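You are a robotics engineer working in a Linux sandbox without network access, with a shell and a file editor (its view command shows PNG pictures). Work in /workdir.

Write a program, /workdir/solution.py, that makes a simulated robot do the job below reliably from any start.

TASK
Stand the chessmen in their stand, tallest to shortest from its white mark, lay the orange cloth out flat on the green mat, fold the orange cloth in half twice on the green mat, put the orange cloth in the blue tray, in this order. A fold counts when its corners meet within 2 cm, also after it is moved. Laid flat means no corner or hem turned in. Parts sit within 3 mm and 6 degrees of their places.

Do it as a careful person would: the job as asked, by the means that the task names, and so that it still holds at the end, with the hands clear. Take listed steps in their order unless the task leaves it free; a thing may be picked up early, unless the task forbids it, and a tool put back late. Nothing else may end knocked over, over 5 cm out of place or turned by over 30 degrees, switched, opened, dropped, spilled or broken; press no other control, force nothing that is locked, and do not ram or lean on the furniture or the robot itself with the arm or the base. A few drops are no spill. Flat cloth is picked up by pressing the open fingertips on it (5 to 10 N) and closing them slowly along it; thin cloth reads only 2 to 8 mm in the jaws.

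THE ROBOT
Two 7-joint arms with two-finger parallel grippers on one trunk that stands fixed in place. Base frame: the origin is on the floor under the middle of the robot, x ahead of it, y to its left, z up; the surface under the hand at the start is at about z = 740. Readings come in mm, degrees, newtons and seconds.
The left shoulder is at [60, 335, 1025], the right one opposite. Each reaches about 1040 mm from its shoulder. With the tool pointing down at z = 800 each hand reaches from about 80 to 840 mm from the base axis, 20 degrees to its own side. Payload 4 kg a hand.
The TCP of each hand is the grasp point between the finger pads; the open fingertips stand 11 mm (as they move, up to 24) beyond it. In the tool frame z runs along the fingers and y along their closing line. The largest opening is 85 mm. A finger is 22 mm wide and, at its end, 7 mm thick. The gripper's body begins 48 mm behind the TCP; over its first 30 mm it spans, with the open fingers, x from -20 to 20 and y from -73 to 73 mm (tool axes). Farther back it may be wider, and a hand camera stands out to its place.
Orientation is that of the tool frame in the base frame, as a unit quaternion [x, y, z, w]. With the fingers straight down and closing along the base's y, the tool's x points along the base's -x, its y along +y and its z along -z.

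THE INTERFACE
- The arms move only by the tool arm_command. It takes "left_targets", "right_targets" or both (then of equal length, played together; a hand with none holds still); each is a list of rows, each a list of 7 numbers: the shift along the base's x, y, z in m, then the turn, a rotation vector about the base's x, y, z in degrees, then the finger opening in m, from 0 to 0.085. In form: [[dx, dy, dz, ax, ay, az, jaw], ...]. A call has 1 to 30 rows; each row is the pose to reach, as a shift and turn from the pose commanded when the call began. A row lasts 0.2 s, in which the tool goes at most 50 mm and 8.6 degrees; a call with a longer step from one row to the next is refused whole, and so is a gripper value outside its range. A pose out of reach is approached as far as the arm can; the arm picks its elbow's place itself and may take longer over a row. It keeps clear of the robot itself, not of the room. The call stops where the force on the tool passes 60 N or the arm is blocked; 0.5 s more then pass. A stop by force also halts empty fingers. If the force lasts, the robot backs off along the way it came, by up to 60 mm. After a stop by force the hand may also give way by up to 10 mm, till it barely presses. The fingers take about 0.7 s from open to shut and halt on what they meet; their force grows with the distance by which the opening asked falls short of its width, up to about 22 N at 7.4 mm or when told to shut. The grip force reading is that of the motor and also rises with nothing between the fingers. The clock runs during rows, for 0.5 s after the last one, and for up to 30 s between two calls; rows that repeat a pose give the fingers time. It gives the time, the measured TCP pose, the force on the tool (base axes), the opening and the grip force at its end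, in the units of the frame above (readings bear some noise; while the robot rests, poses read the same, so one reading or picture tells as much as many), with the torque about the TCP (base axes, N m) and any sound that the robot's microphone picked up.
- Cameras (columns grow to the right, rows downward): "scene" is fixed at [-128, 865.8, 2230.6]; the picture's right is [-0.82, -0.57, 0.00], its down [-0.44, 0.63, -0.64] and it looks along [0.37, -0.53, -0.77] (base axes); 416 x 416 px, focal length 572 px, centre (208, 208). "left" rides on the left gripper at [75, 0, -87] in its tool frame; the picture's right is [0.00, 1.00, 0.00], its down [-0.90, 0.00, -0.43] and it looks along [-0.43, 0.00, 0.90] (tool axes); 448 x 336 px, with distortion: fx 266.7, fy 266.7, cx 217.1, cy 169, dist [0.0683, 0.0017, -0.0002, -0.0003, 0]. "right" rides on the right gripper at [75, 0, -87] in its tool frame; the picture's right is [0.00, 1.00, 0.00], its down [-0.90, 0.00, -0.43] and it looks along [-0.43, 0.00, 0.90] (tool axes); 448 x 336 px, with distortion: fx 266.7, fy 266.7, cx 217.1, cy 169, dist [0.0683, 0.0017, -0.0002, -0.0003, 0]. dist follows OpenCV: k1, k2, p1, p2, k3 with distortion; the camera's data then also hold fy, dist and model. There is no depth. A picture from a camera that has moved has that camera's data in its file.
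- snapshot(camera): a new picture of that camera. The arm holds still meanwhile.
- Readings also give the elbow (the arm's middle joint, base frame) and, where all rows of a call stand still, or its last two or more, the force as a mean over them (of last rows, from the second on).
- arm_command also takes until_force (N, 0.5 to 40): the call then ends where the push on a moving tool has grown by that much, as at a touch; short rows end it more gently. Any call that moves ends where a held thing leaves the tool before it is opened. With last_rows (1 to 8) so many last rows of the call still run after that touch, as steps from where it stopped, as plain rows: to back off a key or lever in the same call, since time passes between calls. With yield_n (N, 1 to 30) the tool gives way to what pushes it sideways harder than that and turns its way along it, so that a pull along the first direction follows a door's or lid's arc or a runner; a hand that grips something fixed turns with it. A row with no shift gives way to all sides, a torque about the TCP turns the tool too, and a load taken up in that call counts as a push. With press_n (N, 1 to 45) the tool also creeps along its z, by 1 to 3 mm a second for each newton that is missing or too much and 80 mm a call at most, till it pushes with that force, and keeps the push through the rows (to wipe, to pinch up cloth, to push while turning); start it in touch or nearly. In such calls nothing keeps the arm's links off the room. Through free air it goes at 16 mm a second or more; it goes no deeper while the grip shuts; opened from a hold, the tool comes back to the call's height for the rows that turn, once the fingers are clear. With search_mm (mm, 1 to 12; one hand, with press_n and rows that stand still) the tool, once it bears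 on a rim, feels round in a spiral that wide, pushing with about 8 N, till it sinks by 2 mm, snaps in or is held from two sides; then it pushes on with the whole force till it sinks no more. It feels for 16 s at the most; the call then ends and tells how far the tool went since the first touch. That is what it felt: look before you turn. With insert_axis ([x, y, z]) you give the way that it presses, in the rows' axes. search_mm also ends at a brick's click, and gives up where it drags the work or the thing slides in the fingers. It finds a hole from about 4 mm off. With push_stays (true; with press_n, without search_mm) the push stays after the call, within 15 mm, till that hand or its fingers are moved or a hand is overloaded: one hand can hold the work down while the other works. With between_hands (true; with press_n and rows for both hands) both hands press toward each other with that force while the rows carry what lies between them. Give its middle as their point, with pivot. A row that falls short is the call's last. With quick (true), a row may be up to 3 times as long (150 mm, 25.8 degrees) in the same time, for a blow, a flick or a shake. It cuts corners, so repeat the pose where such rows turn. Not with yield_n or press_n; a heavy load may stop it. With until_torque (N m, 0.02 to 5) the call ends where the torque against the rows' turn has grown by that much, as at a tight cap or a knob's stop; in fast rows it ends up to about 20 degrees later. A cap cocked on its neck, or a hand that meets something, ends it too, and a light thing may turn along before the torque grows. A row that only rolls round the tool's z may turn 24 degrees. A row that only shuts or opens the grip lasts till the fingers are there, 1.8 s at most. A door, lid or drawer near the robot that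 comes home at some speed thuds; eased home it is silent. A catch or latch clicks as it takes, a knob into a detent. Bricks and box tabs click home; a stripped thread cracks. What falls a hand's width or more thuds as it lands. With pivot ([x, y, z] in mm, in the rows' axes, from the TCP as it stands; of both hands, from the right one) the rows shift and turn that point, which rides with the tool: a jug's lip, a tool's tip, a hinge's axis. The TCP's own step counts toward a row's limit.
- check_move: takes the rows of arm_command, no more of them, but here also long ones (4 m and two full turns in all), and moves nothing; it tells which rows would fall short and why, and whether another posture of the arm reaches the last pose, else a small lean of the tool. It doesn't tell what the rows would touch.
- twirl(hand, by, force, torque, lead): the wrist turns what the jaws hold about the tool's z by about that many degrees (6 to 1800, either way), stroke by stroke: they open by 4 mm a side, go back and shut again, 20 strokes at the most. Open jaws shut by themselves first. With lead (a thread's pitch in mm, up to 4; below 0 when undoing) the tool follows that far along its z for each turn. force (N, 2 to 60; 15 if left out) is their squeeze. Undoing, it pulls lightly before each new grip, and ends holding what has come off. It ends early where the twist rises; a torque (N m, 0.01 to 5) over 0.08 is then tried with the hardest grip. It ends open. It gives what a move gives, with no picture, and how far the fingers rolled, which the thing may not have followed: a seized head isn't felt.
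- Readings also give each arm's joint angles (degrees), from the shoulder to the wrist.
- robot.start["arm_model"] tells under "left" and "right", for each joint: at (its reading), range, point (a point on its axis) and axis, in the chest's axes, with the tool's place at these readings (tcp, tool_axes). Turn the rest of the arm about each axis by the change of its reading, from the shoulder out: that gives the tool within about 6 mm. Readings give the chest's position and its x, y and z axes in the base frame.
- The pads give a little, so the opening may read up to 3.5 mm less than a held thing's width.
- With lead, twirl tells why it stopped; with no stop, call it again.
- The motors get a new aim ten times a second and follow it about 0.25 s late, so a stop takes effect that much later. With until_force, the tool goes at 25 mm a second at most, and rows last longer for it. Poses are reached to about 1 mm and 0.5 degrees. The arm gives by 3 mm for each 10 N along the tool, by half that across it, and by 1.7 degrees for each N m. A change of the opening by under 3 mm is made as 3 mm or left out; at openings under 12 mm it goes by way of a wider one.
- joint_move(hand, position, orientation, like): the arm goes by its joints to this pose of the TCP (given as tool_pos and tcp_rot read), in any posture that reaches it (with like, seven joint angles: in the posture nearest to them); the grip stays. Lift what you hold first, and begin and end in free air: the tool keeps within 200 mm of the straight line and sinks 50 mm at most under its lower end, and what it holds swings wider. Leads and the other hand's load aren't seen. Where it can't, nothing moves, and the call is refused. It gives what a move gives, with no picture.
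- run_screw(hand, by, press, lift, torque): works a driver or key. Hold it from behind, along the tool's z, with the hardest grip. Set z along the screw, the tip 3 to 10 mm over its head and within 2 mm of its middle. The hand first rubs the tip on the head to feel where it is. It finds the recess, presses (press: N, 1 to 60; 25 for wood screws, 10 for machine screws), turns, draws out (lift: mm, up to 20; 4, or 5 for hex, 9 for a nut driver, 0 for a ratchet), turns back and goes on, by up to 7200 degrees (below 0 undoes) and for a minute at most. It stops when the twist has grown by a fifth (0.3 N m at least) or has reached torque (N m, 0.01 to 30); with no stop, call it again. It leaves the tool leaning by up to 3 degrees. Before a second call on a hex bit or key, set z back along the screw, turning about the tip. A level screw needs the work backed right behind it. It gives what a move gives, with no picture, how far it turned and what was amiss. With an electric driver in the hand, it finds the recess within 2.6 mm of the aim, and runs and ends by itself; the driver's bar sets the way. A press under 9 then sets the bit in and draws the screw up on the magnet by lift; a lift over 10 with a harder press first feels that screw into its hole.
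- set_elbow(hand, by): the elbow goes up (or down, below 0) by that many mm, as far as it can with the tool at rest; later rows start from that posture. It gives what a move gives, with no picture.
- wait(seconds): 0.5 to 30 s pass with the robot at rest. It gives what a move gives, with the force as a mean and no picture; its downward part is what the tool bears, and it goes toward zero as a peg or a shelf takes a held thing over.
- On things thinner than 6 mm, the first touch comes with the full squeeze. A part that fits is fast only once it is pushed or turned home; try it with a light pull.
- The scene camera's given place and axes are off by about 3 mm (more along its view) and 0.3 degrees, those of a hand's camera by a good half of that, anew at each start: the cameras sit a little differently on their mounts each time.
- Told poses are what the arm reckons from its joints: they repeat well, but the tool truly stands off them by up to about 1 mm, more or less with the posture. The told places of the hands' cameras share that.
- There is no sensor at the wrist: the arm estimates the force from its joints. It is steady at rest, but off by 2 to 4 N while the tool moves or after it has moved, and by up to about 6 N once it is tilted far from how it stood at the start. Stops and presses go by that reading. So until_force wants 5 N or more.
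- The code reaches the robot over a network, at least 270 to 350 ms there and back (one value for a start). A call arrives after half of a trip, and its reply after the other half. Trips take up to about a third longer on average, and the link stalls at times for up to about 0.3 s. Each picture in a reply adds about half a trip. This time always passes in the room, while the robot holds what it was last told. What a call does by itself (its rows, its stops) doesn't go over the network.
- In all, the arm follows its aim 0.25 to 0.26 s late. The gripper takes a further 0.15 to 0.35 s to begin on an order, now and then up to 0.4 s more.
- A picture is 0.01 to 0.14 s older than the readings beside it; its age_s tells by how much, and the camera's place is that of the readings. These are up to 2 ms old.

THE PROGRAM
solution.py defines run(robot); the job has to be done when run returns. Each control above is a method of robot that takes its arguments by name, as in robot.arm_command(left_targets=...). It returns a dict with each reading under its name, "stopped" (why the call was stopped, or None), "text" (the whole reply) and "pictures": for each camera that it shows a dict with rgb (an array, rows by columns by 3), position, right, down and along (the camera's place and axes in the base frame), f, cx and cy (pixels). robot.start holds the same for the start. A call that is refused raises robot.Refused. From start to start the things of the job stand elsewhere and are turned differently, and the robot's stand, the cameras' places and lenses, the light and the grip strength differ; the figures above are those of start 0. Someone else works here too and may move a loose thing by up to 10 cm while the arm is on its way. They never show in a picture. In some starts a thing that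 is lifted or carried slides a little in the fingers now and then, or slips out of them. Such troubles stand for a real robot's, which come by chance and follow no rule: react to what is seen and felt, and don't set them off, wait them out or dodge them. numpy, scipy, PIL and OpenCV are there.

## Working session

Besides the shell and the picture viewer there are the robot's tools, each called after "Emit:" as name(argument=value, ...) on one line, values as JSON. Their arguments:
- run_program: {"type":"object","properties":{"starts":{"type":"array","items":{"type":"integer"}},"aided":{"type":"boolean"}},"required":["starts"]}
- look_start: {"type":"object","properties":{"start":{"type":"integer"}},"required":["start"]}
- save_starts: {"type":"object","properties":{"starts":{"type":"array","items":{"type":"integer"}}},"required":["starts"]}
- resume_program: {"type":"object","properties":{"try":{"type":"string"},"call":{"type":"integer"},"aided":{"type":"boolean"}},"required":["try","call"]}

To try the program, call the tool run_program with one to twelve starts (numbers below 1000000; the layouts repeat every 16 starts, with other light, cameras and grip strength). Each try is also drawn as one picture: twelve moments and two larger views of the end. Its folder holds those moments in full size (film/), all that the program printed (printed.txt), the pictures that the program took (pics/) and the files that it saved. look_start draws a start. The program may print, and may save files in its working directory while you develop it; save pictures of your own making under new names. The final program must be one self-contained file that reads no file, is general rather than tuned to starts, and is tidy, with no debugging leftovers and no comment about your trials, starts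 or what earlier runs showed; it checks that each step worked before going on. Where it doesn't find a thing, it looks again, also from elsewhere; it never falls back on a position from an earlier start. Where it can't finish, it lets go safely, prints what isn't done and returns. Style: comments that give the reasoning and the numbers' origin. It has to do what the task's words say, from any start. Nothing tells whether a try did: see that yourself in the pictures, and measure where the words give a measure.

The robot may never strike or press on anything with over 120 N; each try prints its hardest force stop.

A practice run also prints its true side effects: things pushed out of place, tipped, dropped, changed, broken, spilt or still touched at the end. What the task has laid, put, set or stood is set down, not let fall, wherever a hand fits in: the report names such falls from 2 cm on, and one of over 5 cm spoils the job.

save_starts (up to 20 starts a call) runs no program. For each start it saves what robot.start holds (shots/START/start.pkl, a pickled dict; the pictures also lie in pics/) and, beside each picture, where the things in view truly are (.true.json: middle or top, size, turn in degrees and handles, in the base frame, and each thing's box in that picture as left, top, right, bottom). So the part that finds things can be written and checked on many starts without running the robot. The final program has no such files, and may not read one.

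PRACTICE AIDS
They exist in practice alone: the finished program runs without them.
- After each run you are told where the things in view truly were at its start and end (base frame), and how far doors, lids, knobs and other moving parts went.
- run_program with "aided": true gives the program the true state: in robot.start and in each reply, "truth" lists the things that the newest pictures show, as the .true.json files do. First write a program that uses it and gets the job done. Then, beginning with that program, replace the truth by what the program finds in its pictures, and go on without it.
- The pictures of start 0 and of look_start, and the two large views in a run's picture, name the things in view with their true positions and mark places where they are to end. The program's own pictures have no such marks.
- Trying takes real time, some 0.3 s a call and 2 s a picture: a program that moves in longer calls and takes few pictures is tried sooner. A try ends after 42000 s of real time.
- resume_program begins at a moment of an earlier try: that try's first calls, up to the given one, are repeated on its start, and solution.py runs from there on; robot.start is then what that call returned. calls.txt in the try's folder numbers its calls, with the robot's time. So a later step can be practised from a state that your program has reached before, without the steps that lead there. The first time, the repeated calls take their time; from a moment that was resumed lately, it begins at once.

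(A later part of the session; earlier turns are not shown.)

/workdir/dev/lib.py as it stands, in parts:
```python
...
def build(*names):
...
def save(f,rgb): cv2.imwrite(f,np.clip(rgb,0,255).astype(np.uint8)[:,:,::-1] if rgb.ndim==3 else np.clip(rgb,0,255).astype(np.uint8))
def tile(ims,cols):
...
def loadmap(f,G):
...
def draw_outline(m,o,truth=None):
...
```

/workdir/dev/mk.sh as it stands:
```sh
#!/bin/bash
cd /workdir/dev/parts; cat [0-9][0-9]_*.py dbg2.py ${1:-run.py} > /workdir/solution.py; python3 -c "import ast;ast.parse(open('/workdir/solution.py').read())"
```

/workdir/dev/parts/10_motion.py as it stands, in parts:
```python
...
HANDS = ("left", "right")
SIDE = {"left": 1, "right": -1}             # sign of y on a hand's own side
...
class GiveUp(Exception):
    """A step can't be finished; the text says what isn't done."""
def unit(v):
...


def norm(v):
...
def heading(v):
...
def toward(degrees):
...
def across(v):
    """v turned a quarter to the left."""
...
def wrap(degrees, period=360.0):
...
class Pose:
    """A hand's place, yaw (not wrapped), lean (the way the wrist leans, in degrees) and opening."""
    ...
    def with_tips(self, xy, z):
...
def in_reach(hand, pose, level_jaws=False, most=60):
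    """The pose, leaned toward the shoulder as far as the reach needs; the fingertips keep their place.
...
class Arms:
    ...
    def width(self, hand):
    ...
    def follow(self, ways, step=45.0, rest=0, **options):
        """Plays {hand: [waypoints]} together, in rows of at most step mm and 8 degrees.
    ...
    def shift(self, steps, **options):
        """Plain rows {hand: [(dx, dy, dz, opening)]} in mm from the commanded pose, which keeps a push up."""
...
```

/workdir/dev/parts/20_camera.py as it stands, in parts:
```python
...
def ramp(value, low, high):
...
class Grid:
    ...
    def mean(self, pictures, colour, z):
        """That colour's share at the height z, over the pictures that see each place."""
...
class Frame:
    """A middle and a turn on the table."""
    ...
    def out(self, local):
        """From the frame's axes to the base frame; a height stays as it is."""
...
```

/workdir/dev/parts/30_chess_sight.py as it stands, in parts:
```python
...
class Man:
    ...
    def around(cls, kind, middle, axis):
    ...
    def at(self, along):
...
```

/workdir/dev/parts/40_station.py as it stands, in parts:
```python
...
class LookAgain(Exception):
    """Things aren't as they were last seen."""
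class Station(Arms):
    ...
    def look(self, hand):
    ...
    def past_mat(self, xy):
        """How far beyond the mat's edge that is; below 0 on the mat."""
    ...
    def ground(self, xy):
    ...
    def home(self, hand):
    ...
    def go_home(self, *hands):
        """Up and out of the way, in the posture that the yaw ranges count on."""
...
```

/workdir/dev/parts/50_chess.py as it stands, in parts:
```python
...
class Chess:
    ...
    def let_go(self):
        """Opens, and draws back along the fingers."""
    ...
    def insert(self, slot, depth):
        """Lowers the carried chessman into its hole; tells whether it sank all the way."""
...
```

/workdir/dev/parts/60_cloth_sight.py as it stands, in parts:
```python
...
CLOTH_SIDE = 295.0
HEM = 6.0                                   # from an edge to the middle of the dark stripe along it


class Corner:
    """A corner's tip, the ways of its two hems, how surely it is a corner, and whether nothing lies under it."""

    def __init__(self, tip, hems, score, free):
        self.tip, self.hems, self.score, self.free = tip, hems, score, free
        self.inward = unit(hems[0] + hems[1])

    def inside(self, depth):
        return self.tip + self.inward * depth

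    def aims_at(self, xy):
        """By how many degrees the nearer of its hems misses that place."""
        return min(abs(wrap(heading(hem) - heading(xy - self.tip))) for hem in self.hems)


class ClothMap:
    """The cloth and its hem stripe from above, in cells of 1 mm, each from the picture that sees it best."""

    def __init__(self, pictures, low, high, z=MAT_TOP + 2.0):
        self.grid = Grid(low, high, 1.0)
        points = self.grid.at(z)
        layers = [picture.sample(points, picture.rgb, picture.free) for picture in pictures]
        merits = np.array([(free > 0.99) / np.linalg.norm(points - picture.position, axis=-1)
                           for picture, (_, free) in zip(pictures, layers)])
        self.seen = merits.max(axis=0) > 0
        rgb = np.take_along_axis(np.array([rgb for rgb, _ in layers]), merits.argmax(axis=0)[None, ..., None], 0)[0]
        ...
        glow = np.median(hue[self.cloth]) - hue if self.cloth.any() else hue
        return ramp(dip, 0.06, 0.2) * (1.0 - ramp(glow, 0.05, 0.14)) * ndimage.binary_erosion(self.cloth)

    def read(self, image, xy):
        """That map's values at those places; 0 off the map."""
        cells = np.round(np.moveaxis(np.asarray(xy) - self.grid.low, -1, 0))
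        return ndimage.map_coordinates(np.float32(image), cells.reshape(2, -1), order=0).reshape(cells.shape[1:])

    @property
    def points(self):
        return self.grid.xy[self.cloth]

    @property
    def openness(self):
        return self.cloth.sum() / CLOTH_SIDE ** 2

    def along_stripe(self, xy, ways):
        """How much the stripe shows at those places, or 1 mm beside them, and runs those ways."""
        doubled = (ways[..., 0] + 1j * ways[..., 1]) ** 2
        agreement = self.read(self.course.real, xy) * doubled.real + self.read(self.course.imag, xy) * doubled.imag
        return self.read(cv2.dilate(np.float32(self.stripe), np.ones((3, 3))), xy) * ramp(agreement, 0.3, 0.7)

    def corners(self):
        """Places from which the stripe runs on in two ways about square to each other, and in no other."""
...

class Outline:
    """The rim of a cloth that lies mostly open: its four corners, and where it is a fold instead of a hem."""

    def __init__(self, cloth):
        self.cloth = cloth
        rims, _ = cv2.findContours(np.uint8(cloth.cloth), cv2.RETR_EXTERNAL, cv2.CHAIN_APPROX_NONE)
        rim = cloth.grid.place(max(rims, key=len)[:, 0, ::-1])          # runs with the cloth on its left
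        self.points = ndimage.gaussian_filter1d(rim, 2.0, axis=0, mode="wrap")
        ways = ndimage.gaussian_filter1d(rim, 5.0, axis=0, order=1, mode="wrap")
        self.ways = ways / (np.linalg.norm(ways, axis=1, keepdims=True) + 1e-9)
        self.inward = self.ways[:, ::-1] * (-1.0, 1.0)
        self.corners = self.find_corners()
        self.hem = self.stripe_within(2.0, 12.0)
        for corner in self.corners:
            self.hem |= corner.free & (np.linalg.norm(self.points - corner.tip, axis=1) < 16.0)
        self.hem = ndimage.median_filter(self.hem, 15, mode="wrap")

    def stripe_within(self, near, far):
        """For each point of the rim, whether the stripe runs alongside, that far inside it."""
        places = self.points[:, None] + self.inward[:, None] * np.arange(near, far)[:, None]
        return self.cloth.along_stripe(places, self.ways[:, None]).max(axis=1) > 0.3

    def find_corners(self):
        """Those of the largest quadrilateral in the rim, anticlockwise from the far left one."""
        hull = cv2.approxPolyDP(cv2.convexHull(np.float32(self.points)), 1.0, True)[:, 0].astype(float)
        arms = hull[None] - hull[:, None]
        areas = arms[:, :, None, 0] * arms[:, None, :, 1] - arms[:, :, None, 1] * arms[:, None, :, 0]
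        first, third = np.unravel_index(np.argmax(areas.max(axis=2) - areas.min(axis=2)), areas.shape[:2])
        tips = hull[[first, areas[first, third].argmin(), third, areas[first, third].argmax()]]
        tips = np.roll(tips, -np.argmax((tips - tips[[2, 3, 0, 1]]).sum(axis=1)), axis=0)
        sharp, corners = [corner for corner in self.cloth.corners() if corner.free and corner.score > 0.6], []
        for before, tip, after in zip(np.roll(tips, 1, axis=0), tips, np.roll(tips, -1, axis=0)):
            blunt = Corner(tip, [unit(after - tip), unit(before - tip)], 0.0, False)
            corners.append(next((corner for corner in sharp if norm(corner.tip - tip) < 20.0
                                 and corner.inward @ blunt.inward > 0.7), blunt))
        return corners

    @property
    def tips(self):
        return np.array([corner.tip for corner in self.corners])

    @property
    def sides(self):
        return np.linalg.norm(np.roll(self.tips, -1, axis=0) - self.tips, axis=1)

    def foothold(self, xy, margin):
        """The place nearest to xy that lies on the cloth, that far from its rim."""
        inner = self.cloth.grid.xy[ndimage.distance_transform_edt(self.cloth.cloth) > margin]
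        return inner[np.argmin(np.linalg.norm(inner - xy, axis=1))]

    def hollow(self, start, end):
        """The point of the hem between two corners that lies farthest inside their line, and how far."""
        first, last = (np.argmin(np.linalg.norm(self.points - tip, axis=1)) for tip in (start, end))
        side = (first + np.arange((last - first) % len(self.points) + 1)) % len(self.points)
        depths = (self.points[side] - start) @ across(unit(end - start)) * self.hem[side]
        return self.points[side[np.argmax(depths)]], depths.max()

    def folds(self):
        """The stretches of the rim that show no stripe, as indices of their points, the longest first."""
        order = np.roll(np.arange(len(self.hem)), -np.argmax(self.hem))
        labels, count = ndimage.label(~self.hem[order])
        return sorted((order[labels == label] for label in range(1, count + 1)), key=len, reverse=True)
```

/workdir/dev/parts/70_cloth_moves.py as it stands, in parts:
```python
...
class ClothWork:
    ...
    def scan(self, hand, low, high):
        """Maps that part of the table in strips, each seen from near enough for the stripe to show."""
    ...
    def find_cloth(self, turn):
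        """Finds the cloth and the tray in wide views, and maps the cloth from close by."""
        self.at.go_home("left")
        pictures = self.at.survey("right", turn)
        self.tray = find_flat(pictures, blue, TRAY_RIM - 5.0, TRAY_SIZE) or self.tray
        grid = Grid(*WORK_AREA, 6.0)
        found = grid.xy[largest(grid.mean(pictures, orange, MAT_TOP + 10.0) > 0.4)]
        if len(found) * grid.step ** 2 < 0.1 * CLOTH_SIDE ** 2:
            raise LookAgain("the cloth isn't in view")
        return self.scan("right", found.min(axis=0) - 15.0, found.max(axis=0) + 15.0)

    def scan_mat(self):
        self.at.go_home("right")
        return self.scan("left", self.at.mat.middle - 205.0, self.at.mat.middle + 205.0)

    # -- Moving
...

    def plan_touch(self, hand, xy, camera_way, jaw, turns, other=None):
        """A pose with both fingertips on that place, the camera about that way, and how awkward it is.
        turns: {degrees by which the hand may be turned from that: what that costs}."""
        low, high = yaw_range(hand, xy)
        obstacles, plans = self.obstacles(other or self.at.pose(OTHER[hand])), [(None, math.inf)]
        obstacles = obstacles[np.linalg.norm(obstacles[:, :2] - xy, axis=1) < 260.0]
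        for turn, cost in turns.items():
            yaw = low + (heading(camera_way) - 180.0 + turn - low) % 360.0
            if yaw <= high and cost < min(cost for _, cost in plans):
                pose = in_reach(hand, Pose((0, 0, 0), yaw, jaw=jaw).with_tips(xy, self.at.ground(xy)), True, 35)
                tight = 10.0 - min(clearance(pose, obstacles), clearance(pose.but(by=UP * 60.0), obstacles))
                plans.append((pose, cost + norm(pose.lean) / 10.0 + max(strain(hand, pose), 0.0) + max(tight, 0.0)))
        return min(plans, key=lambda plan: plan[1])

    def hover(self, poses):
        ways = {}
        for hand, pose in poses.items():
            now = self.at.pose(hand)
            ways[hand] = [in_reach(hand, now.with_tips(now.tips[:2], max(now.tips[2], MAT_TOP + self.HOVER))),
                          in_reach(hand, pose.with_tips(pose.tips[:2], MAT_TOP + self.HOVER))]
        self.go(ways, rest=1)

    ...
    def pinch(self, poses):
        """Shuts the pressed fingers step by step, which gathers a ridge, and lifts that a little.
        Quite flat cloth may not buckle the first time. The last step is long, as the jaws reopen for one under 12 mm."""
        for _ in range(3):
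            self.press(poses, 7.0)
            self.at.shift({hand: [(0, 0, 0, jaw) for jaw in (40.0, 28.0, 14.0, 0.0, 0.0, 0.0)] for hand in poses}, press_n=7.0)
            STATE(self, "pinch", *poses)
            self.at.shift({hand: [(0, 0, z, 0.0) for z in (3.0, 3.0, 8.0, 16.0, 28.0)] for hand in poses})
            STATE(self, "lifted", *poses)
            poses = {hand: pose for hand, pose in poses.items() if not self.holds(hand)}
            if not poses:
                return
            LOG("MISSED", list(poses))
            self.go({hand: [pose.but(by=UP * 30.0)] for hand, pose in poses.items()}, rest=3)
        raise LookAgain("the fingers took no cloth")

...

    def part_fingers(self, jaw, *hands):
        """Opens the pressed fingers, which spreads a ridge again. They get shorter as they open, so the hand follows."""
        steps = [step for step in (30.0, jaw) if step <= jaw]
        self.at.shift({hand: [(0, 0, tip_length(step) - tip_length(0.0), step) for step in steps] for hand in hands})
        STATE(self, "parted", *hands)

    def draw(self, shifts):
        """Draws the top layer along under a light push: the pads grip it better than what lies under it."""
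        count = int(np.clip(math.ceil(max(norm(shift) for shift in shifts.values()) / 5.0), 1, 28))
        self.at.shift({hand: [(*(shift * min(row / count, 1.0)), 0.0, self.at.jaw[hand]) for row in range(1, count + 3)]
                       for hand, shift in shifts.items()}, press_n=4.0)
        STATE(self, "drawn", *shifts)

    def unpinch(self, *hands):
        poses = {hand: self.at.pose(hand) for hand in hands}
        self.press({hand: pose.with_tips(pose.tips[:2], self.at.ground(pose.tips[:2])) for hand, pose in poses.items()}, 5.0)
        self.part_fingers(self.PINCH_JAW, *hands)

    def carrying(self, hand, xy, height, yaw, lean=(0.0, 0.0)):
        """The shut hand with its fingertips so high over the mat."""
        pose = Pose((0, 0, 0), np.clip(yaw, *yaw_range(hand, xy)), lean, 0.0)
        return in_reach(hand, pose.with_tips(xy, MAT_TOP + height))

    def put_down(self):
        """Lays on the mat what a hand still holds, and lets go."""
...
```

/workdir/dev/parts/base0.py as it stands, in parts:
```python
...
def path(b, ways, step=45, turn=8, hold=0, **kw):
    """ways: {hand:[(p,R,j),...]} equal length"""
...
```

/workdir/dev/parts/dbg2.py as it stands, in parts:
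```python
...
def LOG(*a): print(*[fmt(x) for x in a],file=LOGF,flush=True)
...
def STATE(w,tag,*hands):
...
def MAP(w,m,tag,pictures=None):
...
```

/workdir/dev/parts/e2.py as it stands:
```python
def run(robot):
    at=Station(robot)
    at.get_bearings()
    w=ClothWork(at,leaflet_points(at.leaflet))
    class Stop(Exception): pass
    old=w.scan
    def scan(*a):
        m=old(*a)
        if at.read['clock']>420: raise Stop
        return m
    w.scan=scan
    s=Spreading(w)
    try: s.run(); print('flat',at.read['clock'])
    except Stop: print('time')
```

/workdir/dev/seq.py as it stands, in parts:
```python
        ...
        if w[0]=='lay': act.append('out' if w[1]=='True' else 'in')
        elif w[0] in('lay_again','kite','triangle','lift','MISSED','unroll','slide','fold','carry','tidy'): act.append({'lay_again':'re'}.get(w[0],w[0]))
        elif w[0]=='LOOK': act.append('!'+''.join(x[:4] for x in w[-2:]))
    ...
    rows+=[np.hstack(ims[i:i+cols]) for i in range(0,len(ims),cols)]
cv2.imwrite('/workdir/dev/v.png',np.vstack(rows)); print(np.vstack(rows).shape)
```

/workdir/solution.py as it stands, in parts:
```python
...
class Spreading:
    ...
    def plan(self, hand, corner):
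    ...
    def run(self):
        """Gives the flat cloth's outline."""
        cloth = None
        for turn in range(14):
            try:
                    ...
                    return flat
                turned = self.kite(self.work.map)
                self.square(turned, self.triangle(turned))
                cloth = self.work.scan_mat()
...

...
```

```bash
cd /workdir && cp dev/parts/80_spread.py dev/old_spread_tri.py && cp dev/parts/60_cloth_sight.py dev/old_sight.py && python3 - <<'EOF'
p='dev/parts/60_cloth_sight.py'; s=open(p).read()
s=s[:s.index('class Outline:')]+'''class Outline:
    """The cloth's rim, a point to each mm with the cloth on its left, and where it is a hem rather than a fold."""
    HOLD = 22.0                             # from a corner to where a hem is held: a finger's width

    def __init__(self, cloth):
        self.cloth = cloth
        rims, _ = cv2.findContours(np.uint8(cloth.cloth), cv2.RETR_EXTERNAL, cv2.CHAIN_APPROX_NONE)
        rim = ndimage.gaussian_filter1d(cloth.grid.place(max(rims, key=len)[:, 0, ::-1]), 2.0, axis=0, mode="wrap")
        run = np.cumsum(np.linalg.norm(rim - np.roll(rim, 1, axis=0), axis=1))
        self.points = np.column_stack([np.interp(np.arange(run[-1]), run, part, period=run[-1]) for part in rim.T])
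        ways = ndimage.gaussian_filter1d(self.points, 5.0, axis=0, order=1, mode="wrap")
        self.ways = ways / (np.linalg.norm(ways, axis=1, keepdims=True) + 1e-9)
        self.inward = self.ways[:, ::-1] * (-1.0, 1.0)
        self.corners = sorted((corner for corner in cloth.corners() if corner.free and corner.score > SURE),
                              key=lambda corner: heading(corner.tip - self.points.mean(axis=0)) % 360.0)
        self.to_corner = np.min([np.full(len(ways), np.inf)] + [np.linalg.norm(self.points - corner.tip, axis=1)
                                                                for corner in self.corners], axis=0)
        inside = self.points[:, None] + self.inward[:, None] * np.arange(2.0, 2 * HEM)[:, None]
        striped = cloth.along_stripe(inside, self.ways[:, None]).max(axis=1) > 0.3
        self.hem = ndimage.median_filter(striped | (self.to_corner < 16.0), 15, mode="wrap")

    @property
    def tips(self):
        return np.array([corner.tip for corner in self.corners])

    @property
    def sides(self):
        return np.linalg.norm(np.roll(self.tips, -1, axis=0) - self.tips, axis=1)

    def foothold(self, xy, margin):
        """The place nearest to xy that lies on the cloth, that far from its rim, or as far as it gets."""
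        depth = ndimage.distance_transform_edt(self.cloth.cloth)
        inner = self.cloth.grid.xy[depth >= min(margin, depth.max())]
        return inner[np.argmin(np.linalg.norm(inner - xy, axis=1))]

    def stretches(self, shortest):
        """(first point, last point, merit) for two hands to hold one hem by, the best one of each hem."""
        straight = (np.roll(self.ways, 5, axis=0) * np.roll(self.ways, -5, axis=0)).sum(axis=1) > 0.8
        holds = np.flatnonzero(ndimage.minimum_filter1d(self.hem & straight, 27, mode="wrap"))[::2]
        if not len(holds):
            return []
        # A stripe where the inner finger will stand is that of a second layer, which would be pinched along.
        under_finger = [self.points[holds] + self.inward[holds] * depth + self.ways[holds] * beside
                        for depth in range(16, 48, 2) for beside in (-6, 0, 6)]
        worth = (25.0 * (self.to_corner[holds] < self.HOLD + 10.0)
                 - 40.0 * ramp(self.cloth.read(self.cloth.stripe, under_finger).sum(axis=0), 1.5, 4.0))
        chords = self.points[holds][None] - self.points[holds][:, None]
        spans, runs = np.linalg.norm(chords, axis=-1) + 1e-6, (holds[None] - holds[:, None]) % len(self.hem)
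        along = np.minimum((chords * self.ways[holds][None]).sum(axis=-1),
                           (chords * self.ways[holds][:, None]).sum(axis=-1)) / spans
        gaps = np.cumsum(np.tile(~self.hem, 2))
        merits = spans + worth[None] + worth[:, None] - 0.5 * (gaps[holds[:, None] + runs] - gaps[holds[:, None]])
        merits[(spans < shortest) | (spans > CLOTH_SIDE - 25.0) | (runs > 1.3 * spans) | (along < 0.8)] = -np.inf
        found = []
        while merits.max() > 0:
            first, last = np.unravel_index(np.argmax(merits), merits.shape)
            found.append((holds[first], holds[last], merits[first, last]))
            merits[chords @ unit(chords[first, last]) > 0.7 * spans] = -np.inf
        return found
'''
s=s.replace('''

class Corner:''','''SURE = 0.6                                  # a corner's least score: creases that cross reach about half


class Corner:''',1).replace("stripe along it\nSURE","stripe along it\nSURE")
a=s.index('\n    def aims_at'); b=s.index('\n\nclass ClothMap')
s=s[:a]+s[b:]
s=s.replace('''    def along_stripe(''','''    @property
    def cut_off(self):
        return (self.cloth & ~ndimage.binary_erosion(self.seen, iterations=4)).any()

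    def along_stripe(''')
open(p,'w').write(s)

p='dev/parts/70_cloth_moves.py'; s=open(p).read()
s=s.replace('''        return self.scan("left", self.at.mat.middle - 205.0, self.at.mat.middle + 205.0)
''','''        if self.scan("left", self.at.mat.middle - 205.0, self.at.mat.middle + 205.0).cut_off:
            raise LookAgain("the cloth isn't all on the mat")
        return self.map
''')
s=s.replace('''turns, other=None):
        """A pose with both fingertips on that place, the camera about that way, and how awkward it is.
        turns: {degrees by which the hand may be turned from that: what that costs}."""''','''turns, other=None, lean=0.0):
        """A pose with both fingertips on that place, the camera about that way, and how awkward it is.
        turns: {degrees by which the hand may be turned from that: what that costs}; lean: away from the camera."""''')
s=s.replace('''                pose = in_reach(hand, Pose((0, 0, 0), yaw, jaw=jaw).with_tips(xy, self.at.ground(xy)), True, 35)
''','''                pose = Pose((0, 0, 0), yaw, toward(yaw) * lean, jaw).with_tips(xy, self.at.ground(xy))
                pose = in_reach(hand, pose, True, 35)
''')
s=s.replace('''if not self.holds(hand)}''','''if self.at.width(hand) < 1.4}''')
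s=s.replace('''        Quite flat cloth may not buckle the first time. The last step is long, as the jaws reopen for one under 12 mm."""''','''        The last step is long, as the jaws reopen for one under 12 mm. Quite flat cloth may not buckle the first time,
        and a single layer (1 mm) in the jaws is a mere tip, which won't bear the cloth."""''')
a=s.index('    def part_fingers'); b=s.index('    def draw(')
s=s[:a]+s[b:]
a=s.index('    def unpinch'); b=s.index('    def carrying')
s=s[:a]+'''    def let_go(self, way):
        """Opens the hands while they go on that way: the ridges fall forward and unfold, clear of the rear fingers."""
        hands = [hand for hand in HANDS if self.at.jaw[hand] == 0.0]
        self.at.shift({hand: [(*way * 20.0, 0.0, 45.0)] * 2 + [(*way * 45.0, z, 45.0) for z in (10.0, 30.0, 60.0, 90.0)]
                       for hand in hands})
        STATE(self, "let go", *hands)

'''+s[b:]
s+='''

class Curtain:
    """The cloth between both hands. turn is the way from the right hand to the left one; both lean outward."""

    def __init__(self, work, lean):
        self.work, self.at, self.lean = work, work.at, lean
        self.middle, self.span, self.turn = self.measure()
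        # The ridges in the fingers are to run along the line between the hands.
        self.twists = {hand: 180.0 * round((self.at.pose(hand).yaw - self.turn) / 180.0) for hand in HANDS}

    def measure(self):
        left, right = (self.at.pose(hand).tips[:2] for hand in HANDS)
        return (left + right) / 2, norm(left - right), 90.0 + wrap(heading(left - right) - 90.0)

    def ways(self, stations):
        """stations: (middle, height of the fingertips, turn)"""
        return {hand: [self.work.carrying(hand, middle + SIDE[hand] * toward(turn) * self.span / 2, height,
                                          turn + self.twists[hand], SIDE[hand] * toward(turn) * self.lean)
                       for middle, height, turn in stations] for hand in HANDS}

    def carry(self, stations, **options):
        self.work.carry(self.ways(stations), **options)

    def hang(self, middle, turn, widest):
        """Lifts the cloth clear of the mat before it goes far, and moves the hands apart till it is taut."""
        self.carry([(self.middle + (middle - self.middle) * part, height, self.turn + (turn - self.turn) * part)
                    for part, height in ((0.0, 90.0), (0.15, 200.0), (0.6, CLOTH_SIDE), (1.0, CLOTH_SIDE))], rest=2)
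        self.span = max(widest, self.span + 4.0)
        taut = self.at.follow(self.ways([(middle, CLOTH_SIDE, turn)]), step=2.5, until_force=6.0)
        STATE(self.work, "taut", *HANDS)
        self.span = self.measure()[1] - (3.0 if taut else 0.0)
'''
open(p,'w').write(s)
EOF
cat > dev/parts/80_spread.py <<'EOF'


# ---- Step 2: laying the cloth out

class Spreading:
    """Opens the cloth in three lays, each of which bares what the next one holds. Drawn by a corner, it lies as a
    kite. Hung from that corner and a point beside the kite's tail, it lies doubled askew, so that a whole hem sticks
    out. Hung from that hem, it is a plain curtain."""
    INSET = 32.0                            # from a corner's tip to where both fingers just stand on the cloth
    ASKEW = {turn: abs(turn) / 15.0 for turn in (0, 15, -15, 30, -30, 45, -45)}     # from square across a corner
    EITHER_WAY = {**ASKEW, **{turn + 180: cost + 0.5 for turn, cost in ASKEW.items()}}

    def __init__(self, work):
        self.work, self.at = work, work.at

    def plan_corner(self, corner):
        return self.work.plan_touch("right", corner.inside(self.INSET), corner.inward, self.work.PINCH_JAW,
                                    self.EITHER_WAY)

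    def choose_corner(self, cloth, doubled):
        """The surest corner in reach, else a point of the rim that sticks out.
        Where layers lie on each other, so do their corners: then the end of a fold is the better hold."""
        holds, points = cloth.corners()[:6], cloth.points
        sure = [corner.tip for corner in holds if corner.score > SURE]
        for angle in range(0, 360, 30):
            reach = (points - points.mean(axis=0)) @ toward(angle)
            tip = points[reach > reach.max() - 3.0].mean(axis=0)
            inward = heading(points[np.linalg.norm(points - tip, axis=1) < 70.0].mean(axis=0) - tip)
            holds.append(Corner(tip, [toward(inward - 45.0), toward(inward + 45.0)], 0.15 + reach.max() / 1000, False))
        return max(holds, key=lambda hold: hold.score - self.plan_corner(hold)[1] / 15.0
                   - doubled * any(norm(hold.tip - tip) < 40.0 for tip in sure))

    def take(self, corner):
        """Pinches a corner with the right hand, where a close look finds it."""
        work = self.work
        for _ in range(2):
            pose, cost = self.plan_corner(corner)
            if cost > 12.0:
                raise LookAgain("there is no room at the corner")
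            work.hover({"right": pose})
            close = ClothMap([self.at.look("right")], corner.tip - 90.0, corner.tip + 90.0)
            MAP(work, close, "close")
            if not close.read(close.cloth, corner.inside(self.INSET) + [(0, 0), (6, 6), (-6, -6)]).any():
                raise LookAgain("the cloth isn't where it was")
            alike = [other for other in close.corners() if other.score > SURE
                     and norm(other.tip - corner.tip) < 35.0 and other.inward @ corner.inward > 0.7]
            moved, corner = (norm(alike[0].tip - corner.tip), alike[0]) if alike else (0.0, corner)
            if moved < 15.0:
                break
        pose, _ = self.plan_corner(corner)
        work.hover({"right": pose})
        work.pinch({"right": pose})
        return corner

    def kite(self, corner):
        """Lifts the cloth by that corner and draws it along the mat's diagonal. The right hand keeps its hold."""
        work = self.work
        corner = self.take(corner)
        now = self.at.pose("right")
        yaw = -225.0 if toward(now.yaw) @ corner.inward > 0 else -45.0       # either way the cloth trails straight
        start, end = self.at.mat.out([(-130.0, 130.0), (165.0, -165.0)])
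        # 400 mm is the cloth's diagonal, less what the fingers hold.
        rise = [work.carrying("right", now.tips[:2], height, now.yaw) for height in (100.0, 200.0, 300.0, 400.0)]
        work.carry({"right": rise + [work.carrying("right", start, 400.0, yaw)]}, rest=3)
        work.carry({"right": [work.carrying("right", start + (end - start) * part, 360.0 - 325.0 * part, yaw)
                              for part in (0.0, 0.33, 0.66, 1.0)]}, step=30.0)
        LOG("kite")

    def double(self):
        """Takes the kite 90 mm beside its tail too, and lays it so that the bared hem faces the robot."""
        work, mat, held = self.work, self.at.mat, self.at.pose("right").tips[:2]
        kite = Outline(work.scan("left", mat.middle - (175.0, 205.0), mat.middle + (130.0, 205.0)))
        tail, plans = np.argmax(np.linalg.norm(kite.points - held, axis=1)), []
        # A hold on the near side leaves the smaller part on top, where it shows. One on a fold would keep that in.
        for beside, cost in ((90, 0.0), (70, 1.0), (-90, 1.5), (-70, 2.5), (0, 8.0)):
            index = (tail + beside) % len(kite.hem)
            way = unit(held - kite.points[index])
            pose, awkward = work.plan_touch("left", kite.foothold(kite.points[index] + way * self.INSET, 20.0), way,
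                                            work.PINCH_JAW, self.ASKEW)
            plans.append((cost + awkward + 4.0 * ~kite.hem[index], pose))
        cost, pose = min(plans, key=lambda plan: plan[0])
        LOG("double", [plan[0] for plan in plans])
        if cost > 20.0:
            raise LookAgain("there is no room beside the right hand")
        work.hover({"left": pose})
        work.pinch({"left": pose})
        # Turned by 25 degrees, the doubled cloth keeps off the tray and the stand. It hangs about 230 mm deep.
        lane, curtain = Frame(mat.out((85.0, -15.0)), mat.turn + 25.0), Curtain(work, 8.0)
        curtain.hang(lane.out((-200.0, 0.0)), lane.turn + 90.0, 340.0)
        self.at.robot.snapshot(camera="scene")  # DEBUG
        curtain.carry([(lane.out((x, 0.0)), height, lane.turn + 90.0) for x, height in
                       ((-260.0, 275.0), (-260.0, 240.0), (-185.0, 185.0), (-85.0, 100.0), (-20.0, 30.0), (0.0, 8.0))],
                      step=30.0, rest=1)
        work.let_go(toward(lane.turn))

    def plan_hem(self, outline):
        """The best hem for both hands, or None: their poses and lean, the way to lay it (1 is away from the robot),
        and which of them are at a corner. Under 150 mm apart, the hands' cameras would meet."""
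        work, best = self.work, (100.0, None)
        for first, last, merit in outline.stretches(150.0):
            for way, ends in ((1.0, (first, last)), (-1.0, (last, first))):
                line = outline.points[ends[0]] - outline.points[ends[1]]
                lean, turn = max(215.0 - norm(line), 0.0) / 3.5, abs(wrap(heading(line) - 90.0))
                if turn > 100.0:
                    continue
                poses, worth = {}, merit - turn / 6.0 + 8.0 * way
                for hand, end in zip(HANDS, ends):
                    place, inward = outline.points[end], outline.inward[end]
                    poses[hand], cost = work.plan_hem_hold(hand, place, inward, -SIDE[hand] * line, lean,
                                                           poses.get("left") or self.at.home("right"))
                    worth -= 8.0 * cost
                LOG("   hem", outline.points[list(ends)], merit, worth)
                if worth > best[0]:
                    best = (worth, (poses, lean, way, outline.to_corner[list(ends)] < outline.HOLD + 10.0))
        return best[1]

    def lay(self, poses, lean, way, at_corner):
        """Lays the cloth with its other face up: then the pinched hem ends on top and springs open, not underneath."""
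        work, mat = self.work, self.at.mat
        work.hover(poses)
        work.pinch(poses)
        curtain, full = Curtain(work, lean), CLOTH_SIDE - 2 * Outline.HOLD
        aside = (full - curtain.span) / 2 * (int(at_corner[0]) - int(at_corner[1]))
        curtain.hang(mat.out((-172.0 * way, aside)), mat.turn + 90.0, min(curtain.span + 60.0, full + 3.0))
        LOG("lay", way > 0, curtain.span, at_corner)
        self.at.robot.snapshot(camera="scene")  # DEBUG
        # 255 mm hang below the fingers. The lower hem brushes the mat first, which turns it back, not under.
        curtain.carry([(mat.out((x * way, aside)), height, mat.turn + 90.0) for x, height in
                       ((-172.0, 262.0), (-100.0, 215.0), (-6.0, 135.0), (78.0, 35.0), (100.0, 6.0))], step=30.0, rest=1)
        work.let_go(toward(mat.turn) * way)

    def is_flat(self, outline):
        """Every side has its full length and shows its stripe all along, and the mat shows all around."""
        return (len(outline.corners) == 4 and outline.hem.all() and outline.cloth.openness > 0.955
                and outline.sides.min() > CLOTH_SIDE - 7.0 and self.at.past_mat(outline.points).max() < -8.0)

    def run(self):
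        """Gives the flat cloth's outline."""
        cloth, doubled = None, False
        for turn in range(16):
            try:
                cloth = cloth or self.work.find_cloth(turn)
                outline = Outline(cloth)
                LOG("OUTLINE", cloth.openness, outline.corners and outline.sides, (~outline.hem).sum())
                if self.is_flat(outline):
                    return outline
                hem = None if doubled else self.plan_hem(outline)
                if hem:
                    self.lay(*hem)
                else:
                    self.kite(self.choose_corner(cloth, doubled))
                    self.double()
                cloth = self.work.scan_mat()
                doubled = bool(hem) and cloth.openness < 0.6
            except LookAgain as why:
                LOG("LOOK AGAIN", why)
                self.work.put_down()
                cloth = None
        raise GiveUp("the cloth doesn't lie flat on the mat")
EOF
python3 - <<'EOF'
p='/workdir/dev/parts/70_cloth_moves.py'; s=open(p).read()
s=s.replace('''    def hover(self''','''    def plan_hem_hold(self, hand, place, inward, camera_way, lean, other):
        """As plan_touch, for a ridge along the hem: one finger stands 10 mm outside it, the other 40 mm inside."""
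        along = across(inward) * np.sign(across(inward) @ camera_way)
        pose, cost = self.plan_touch(hand, place + inward * 15.0, along, self.PINCH_JAW, {0: 0.0}, other, lean)
        outer, inner = self.at.ground(place + np.outer((-14.0, 44.0), inward))
        return pose, cost + (1.0 if outer < inner else 6.0 if outer > inner else 0.0)     # the mat's edge is a step

    def hover(self''')
open(p,'w').write(s)
p='/workdir/dev/parts/80_spread.py'; s=open(p).read()
s=s.replace('''                else:
                    self.kite(''','''                else:
                    self.at.go_home("left")
                    self.kite(''')
open(p,'w').write(s)
p='/workdir/dev/seq.py'; s=open(p).read()
s=s.replace("'triangle',","'triangle','double',"); open(p,'w').write(s)
EOF
bash dev/mk.sh e2.py; python3 dev/undef.py; python3 dev/undef.py u
cat > dev/o2.py <<'EOF'
import sys,glob,time; sys.path.insert(0,'dev'); from lib import *
G=build(); ims=[]
for a in sys.argv[1:]:
    run,n=a.split(':'); m,d=loadmap(f'runs/{run}/map_%03d_scan.pkl'%int(n),G); t=time.time(); o=G['Outline'](m); st=o.stretches(150.)
    im=draw_outline(m,o); px=lambda p:tuple(int(round(v)) for v in (np.array(p[:2])-m.grid.low)[::-1])
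    for i,j,me in st:
        cv2.line(im,px(o.points[i]+o.inward[i]*15),px(o.points[j]+o.inward[j]*15),(0,0,255),2); cv2.putText(im,'%d'%me,px((o.points[i]+o.points[j])/2+o.inward[i]*30),0,0.6,(255,255,255),2)
    print(a,'%.1fs'%(time.time()-t),m.cut_off,np.round(o.to_corner[[k for s in st for k in s[:2]]])); ims.append(cv2.resize(im,None,fx=.65,fy=.65,interpolation=cv2.INTER_AREA))
save('dev/v.png',tile(ims,6))
EOF
python3 dev/o2.py 037_start2:1 037_start2:3 036_start0:15 036_start0:16 036_start0:17 036_start1:12 036_start1:14 036_start10:6 036_start10:19 036_start13:6 036_start0:9 036_start1:6
```

```text
unused yaw_for
unused Chess
unused draw
037_start2:1 0.3s False [22. 22. 23. 23. 23. 23. 23. 22.]
037_start2:3 0.3s False [21. 21. 23. 22. 22. 23. 22. 23.]
036_start0:15 0.2s False [ 22.  22. 243.  22.  24. 199.]
036_start0:16 0.2s False [ 20.  23. 240.  21.  21. 217.]
036_start0:17 0.2s False [ 23.  23. 231.  22.  23. 214.]
036_start1:12 0.1s False [ 23.  23.  48. 276.]
036_start1:14 0.1s False [ 25.  24.  22. 214. 271.  22.]
036_start10:6 0.1s False [269.  21.  20. 246.]
036_start10:19 0.1s False [255.  22.  23. 266.]
036_start13:6 0.2s False [261.  21.  21. 223.]
036_start0:9 0.2s False [68. 60.]
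036_start1:6 0.1s False [259.  23.]
```

View /workdir/dev/v.png

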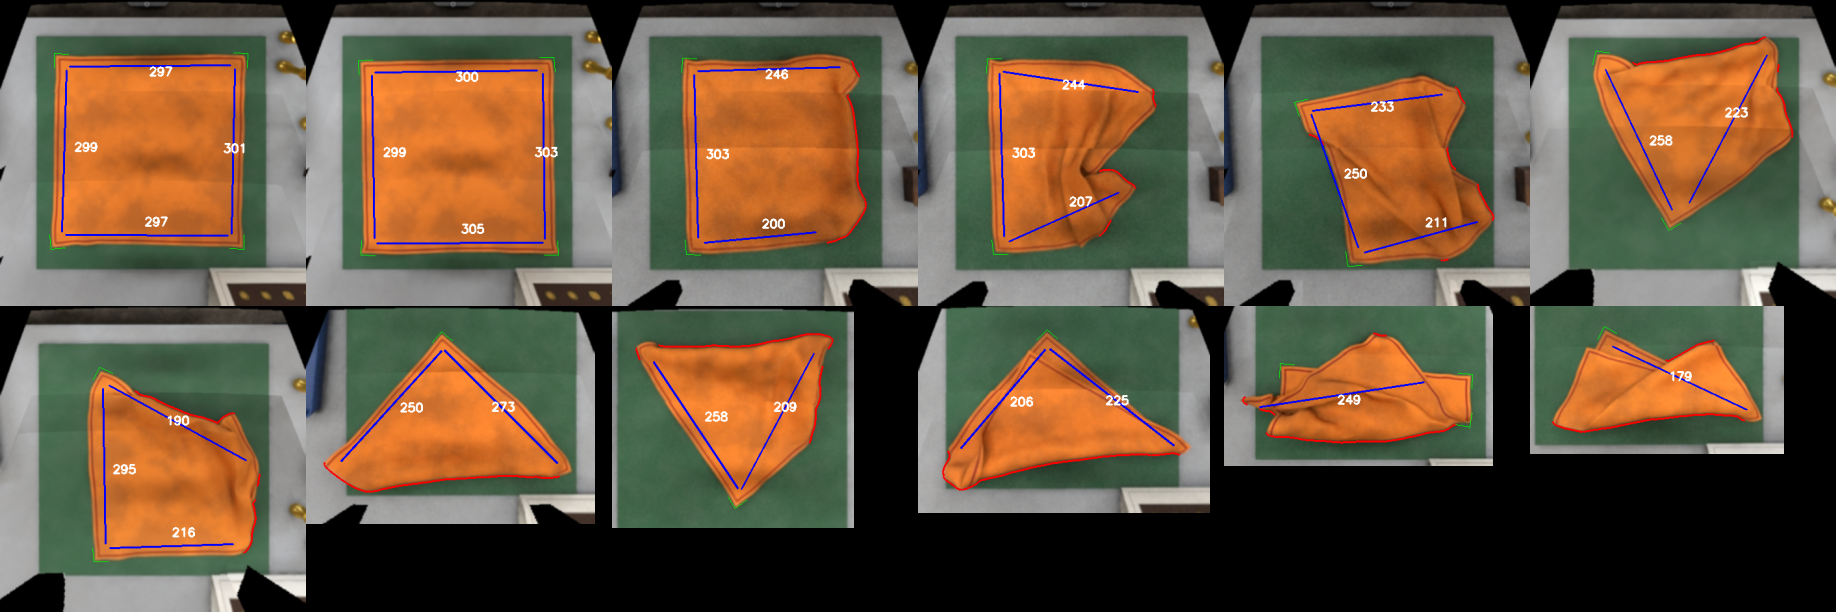

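```bash
cd /workdir && sed -i 's/(runs > 1.3 \* spans)/(runs > 1.15 * spans)/; s/- 0.5 \* (gaps\[/- 0.8 * (gaps[/' dev/parts/60_cloth_sight.py && sed -i "s/>420/>400/" dev/parts/e2.py && bash dev/mk.sh e2.py
```

```text
(no output)
```

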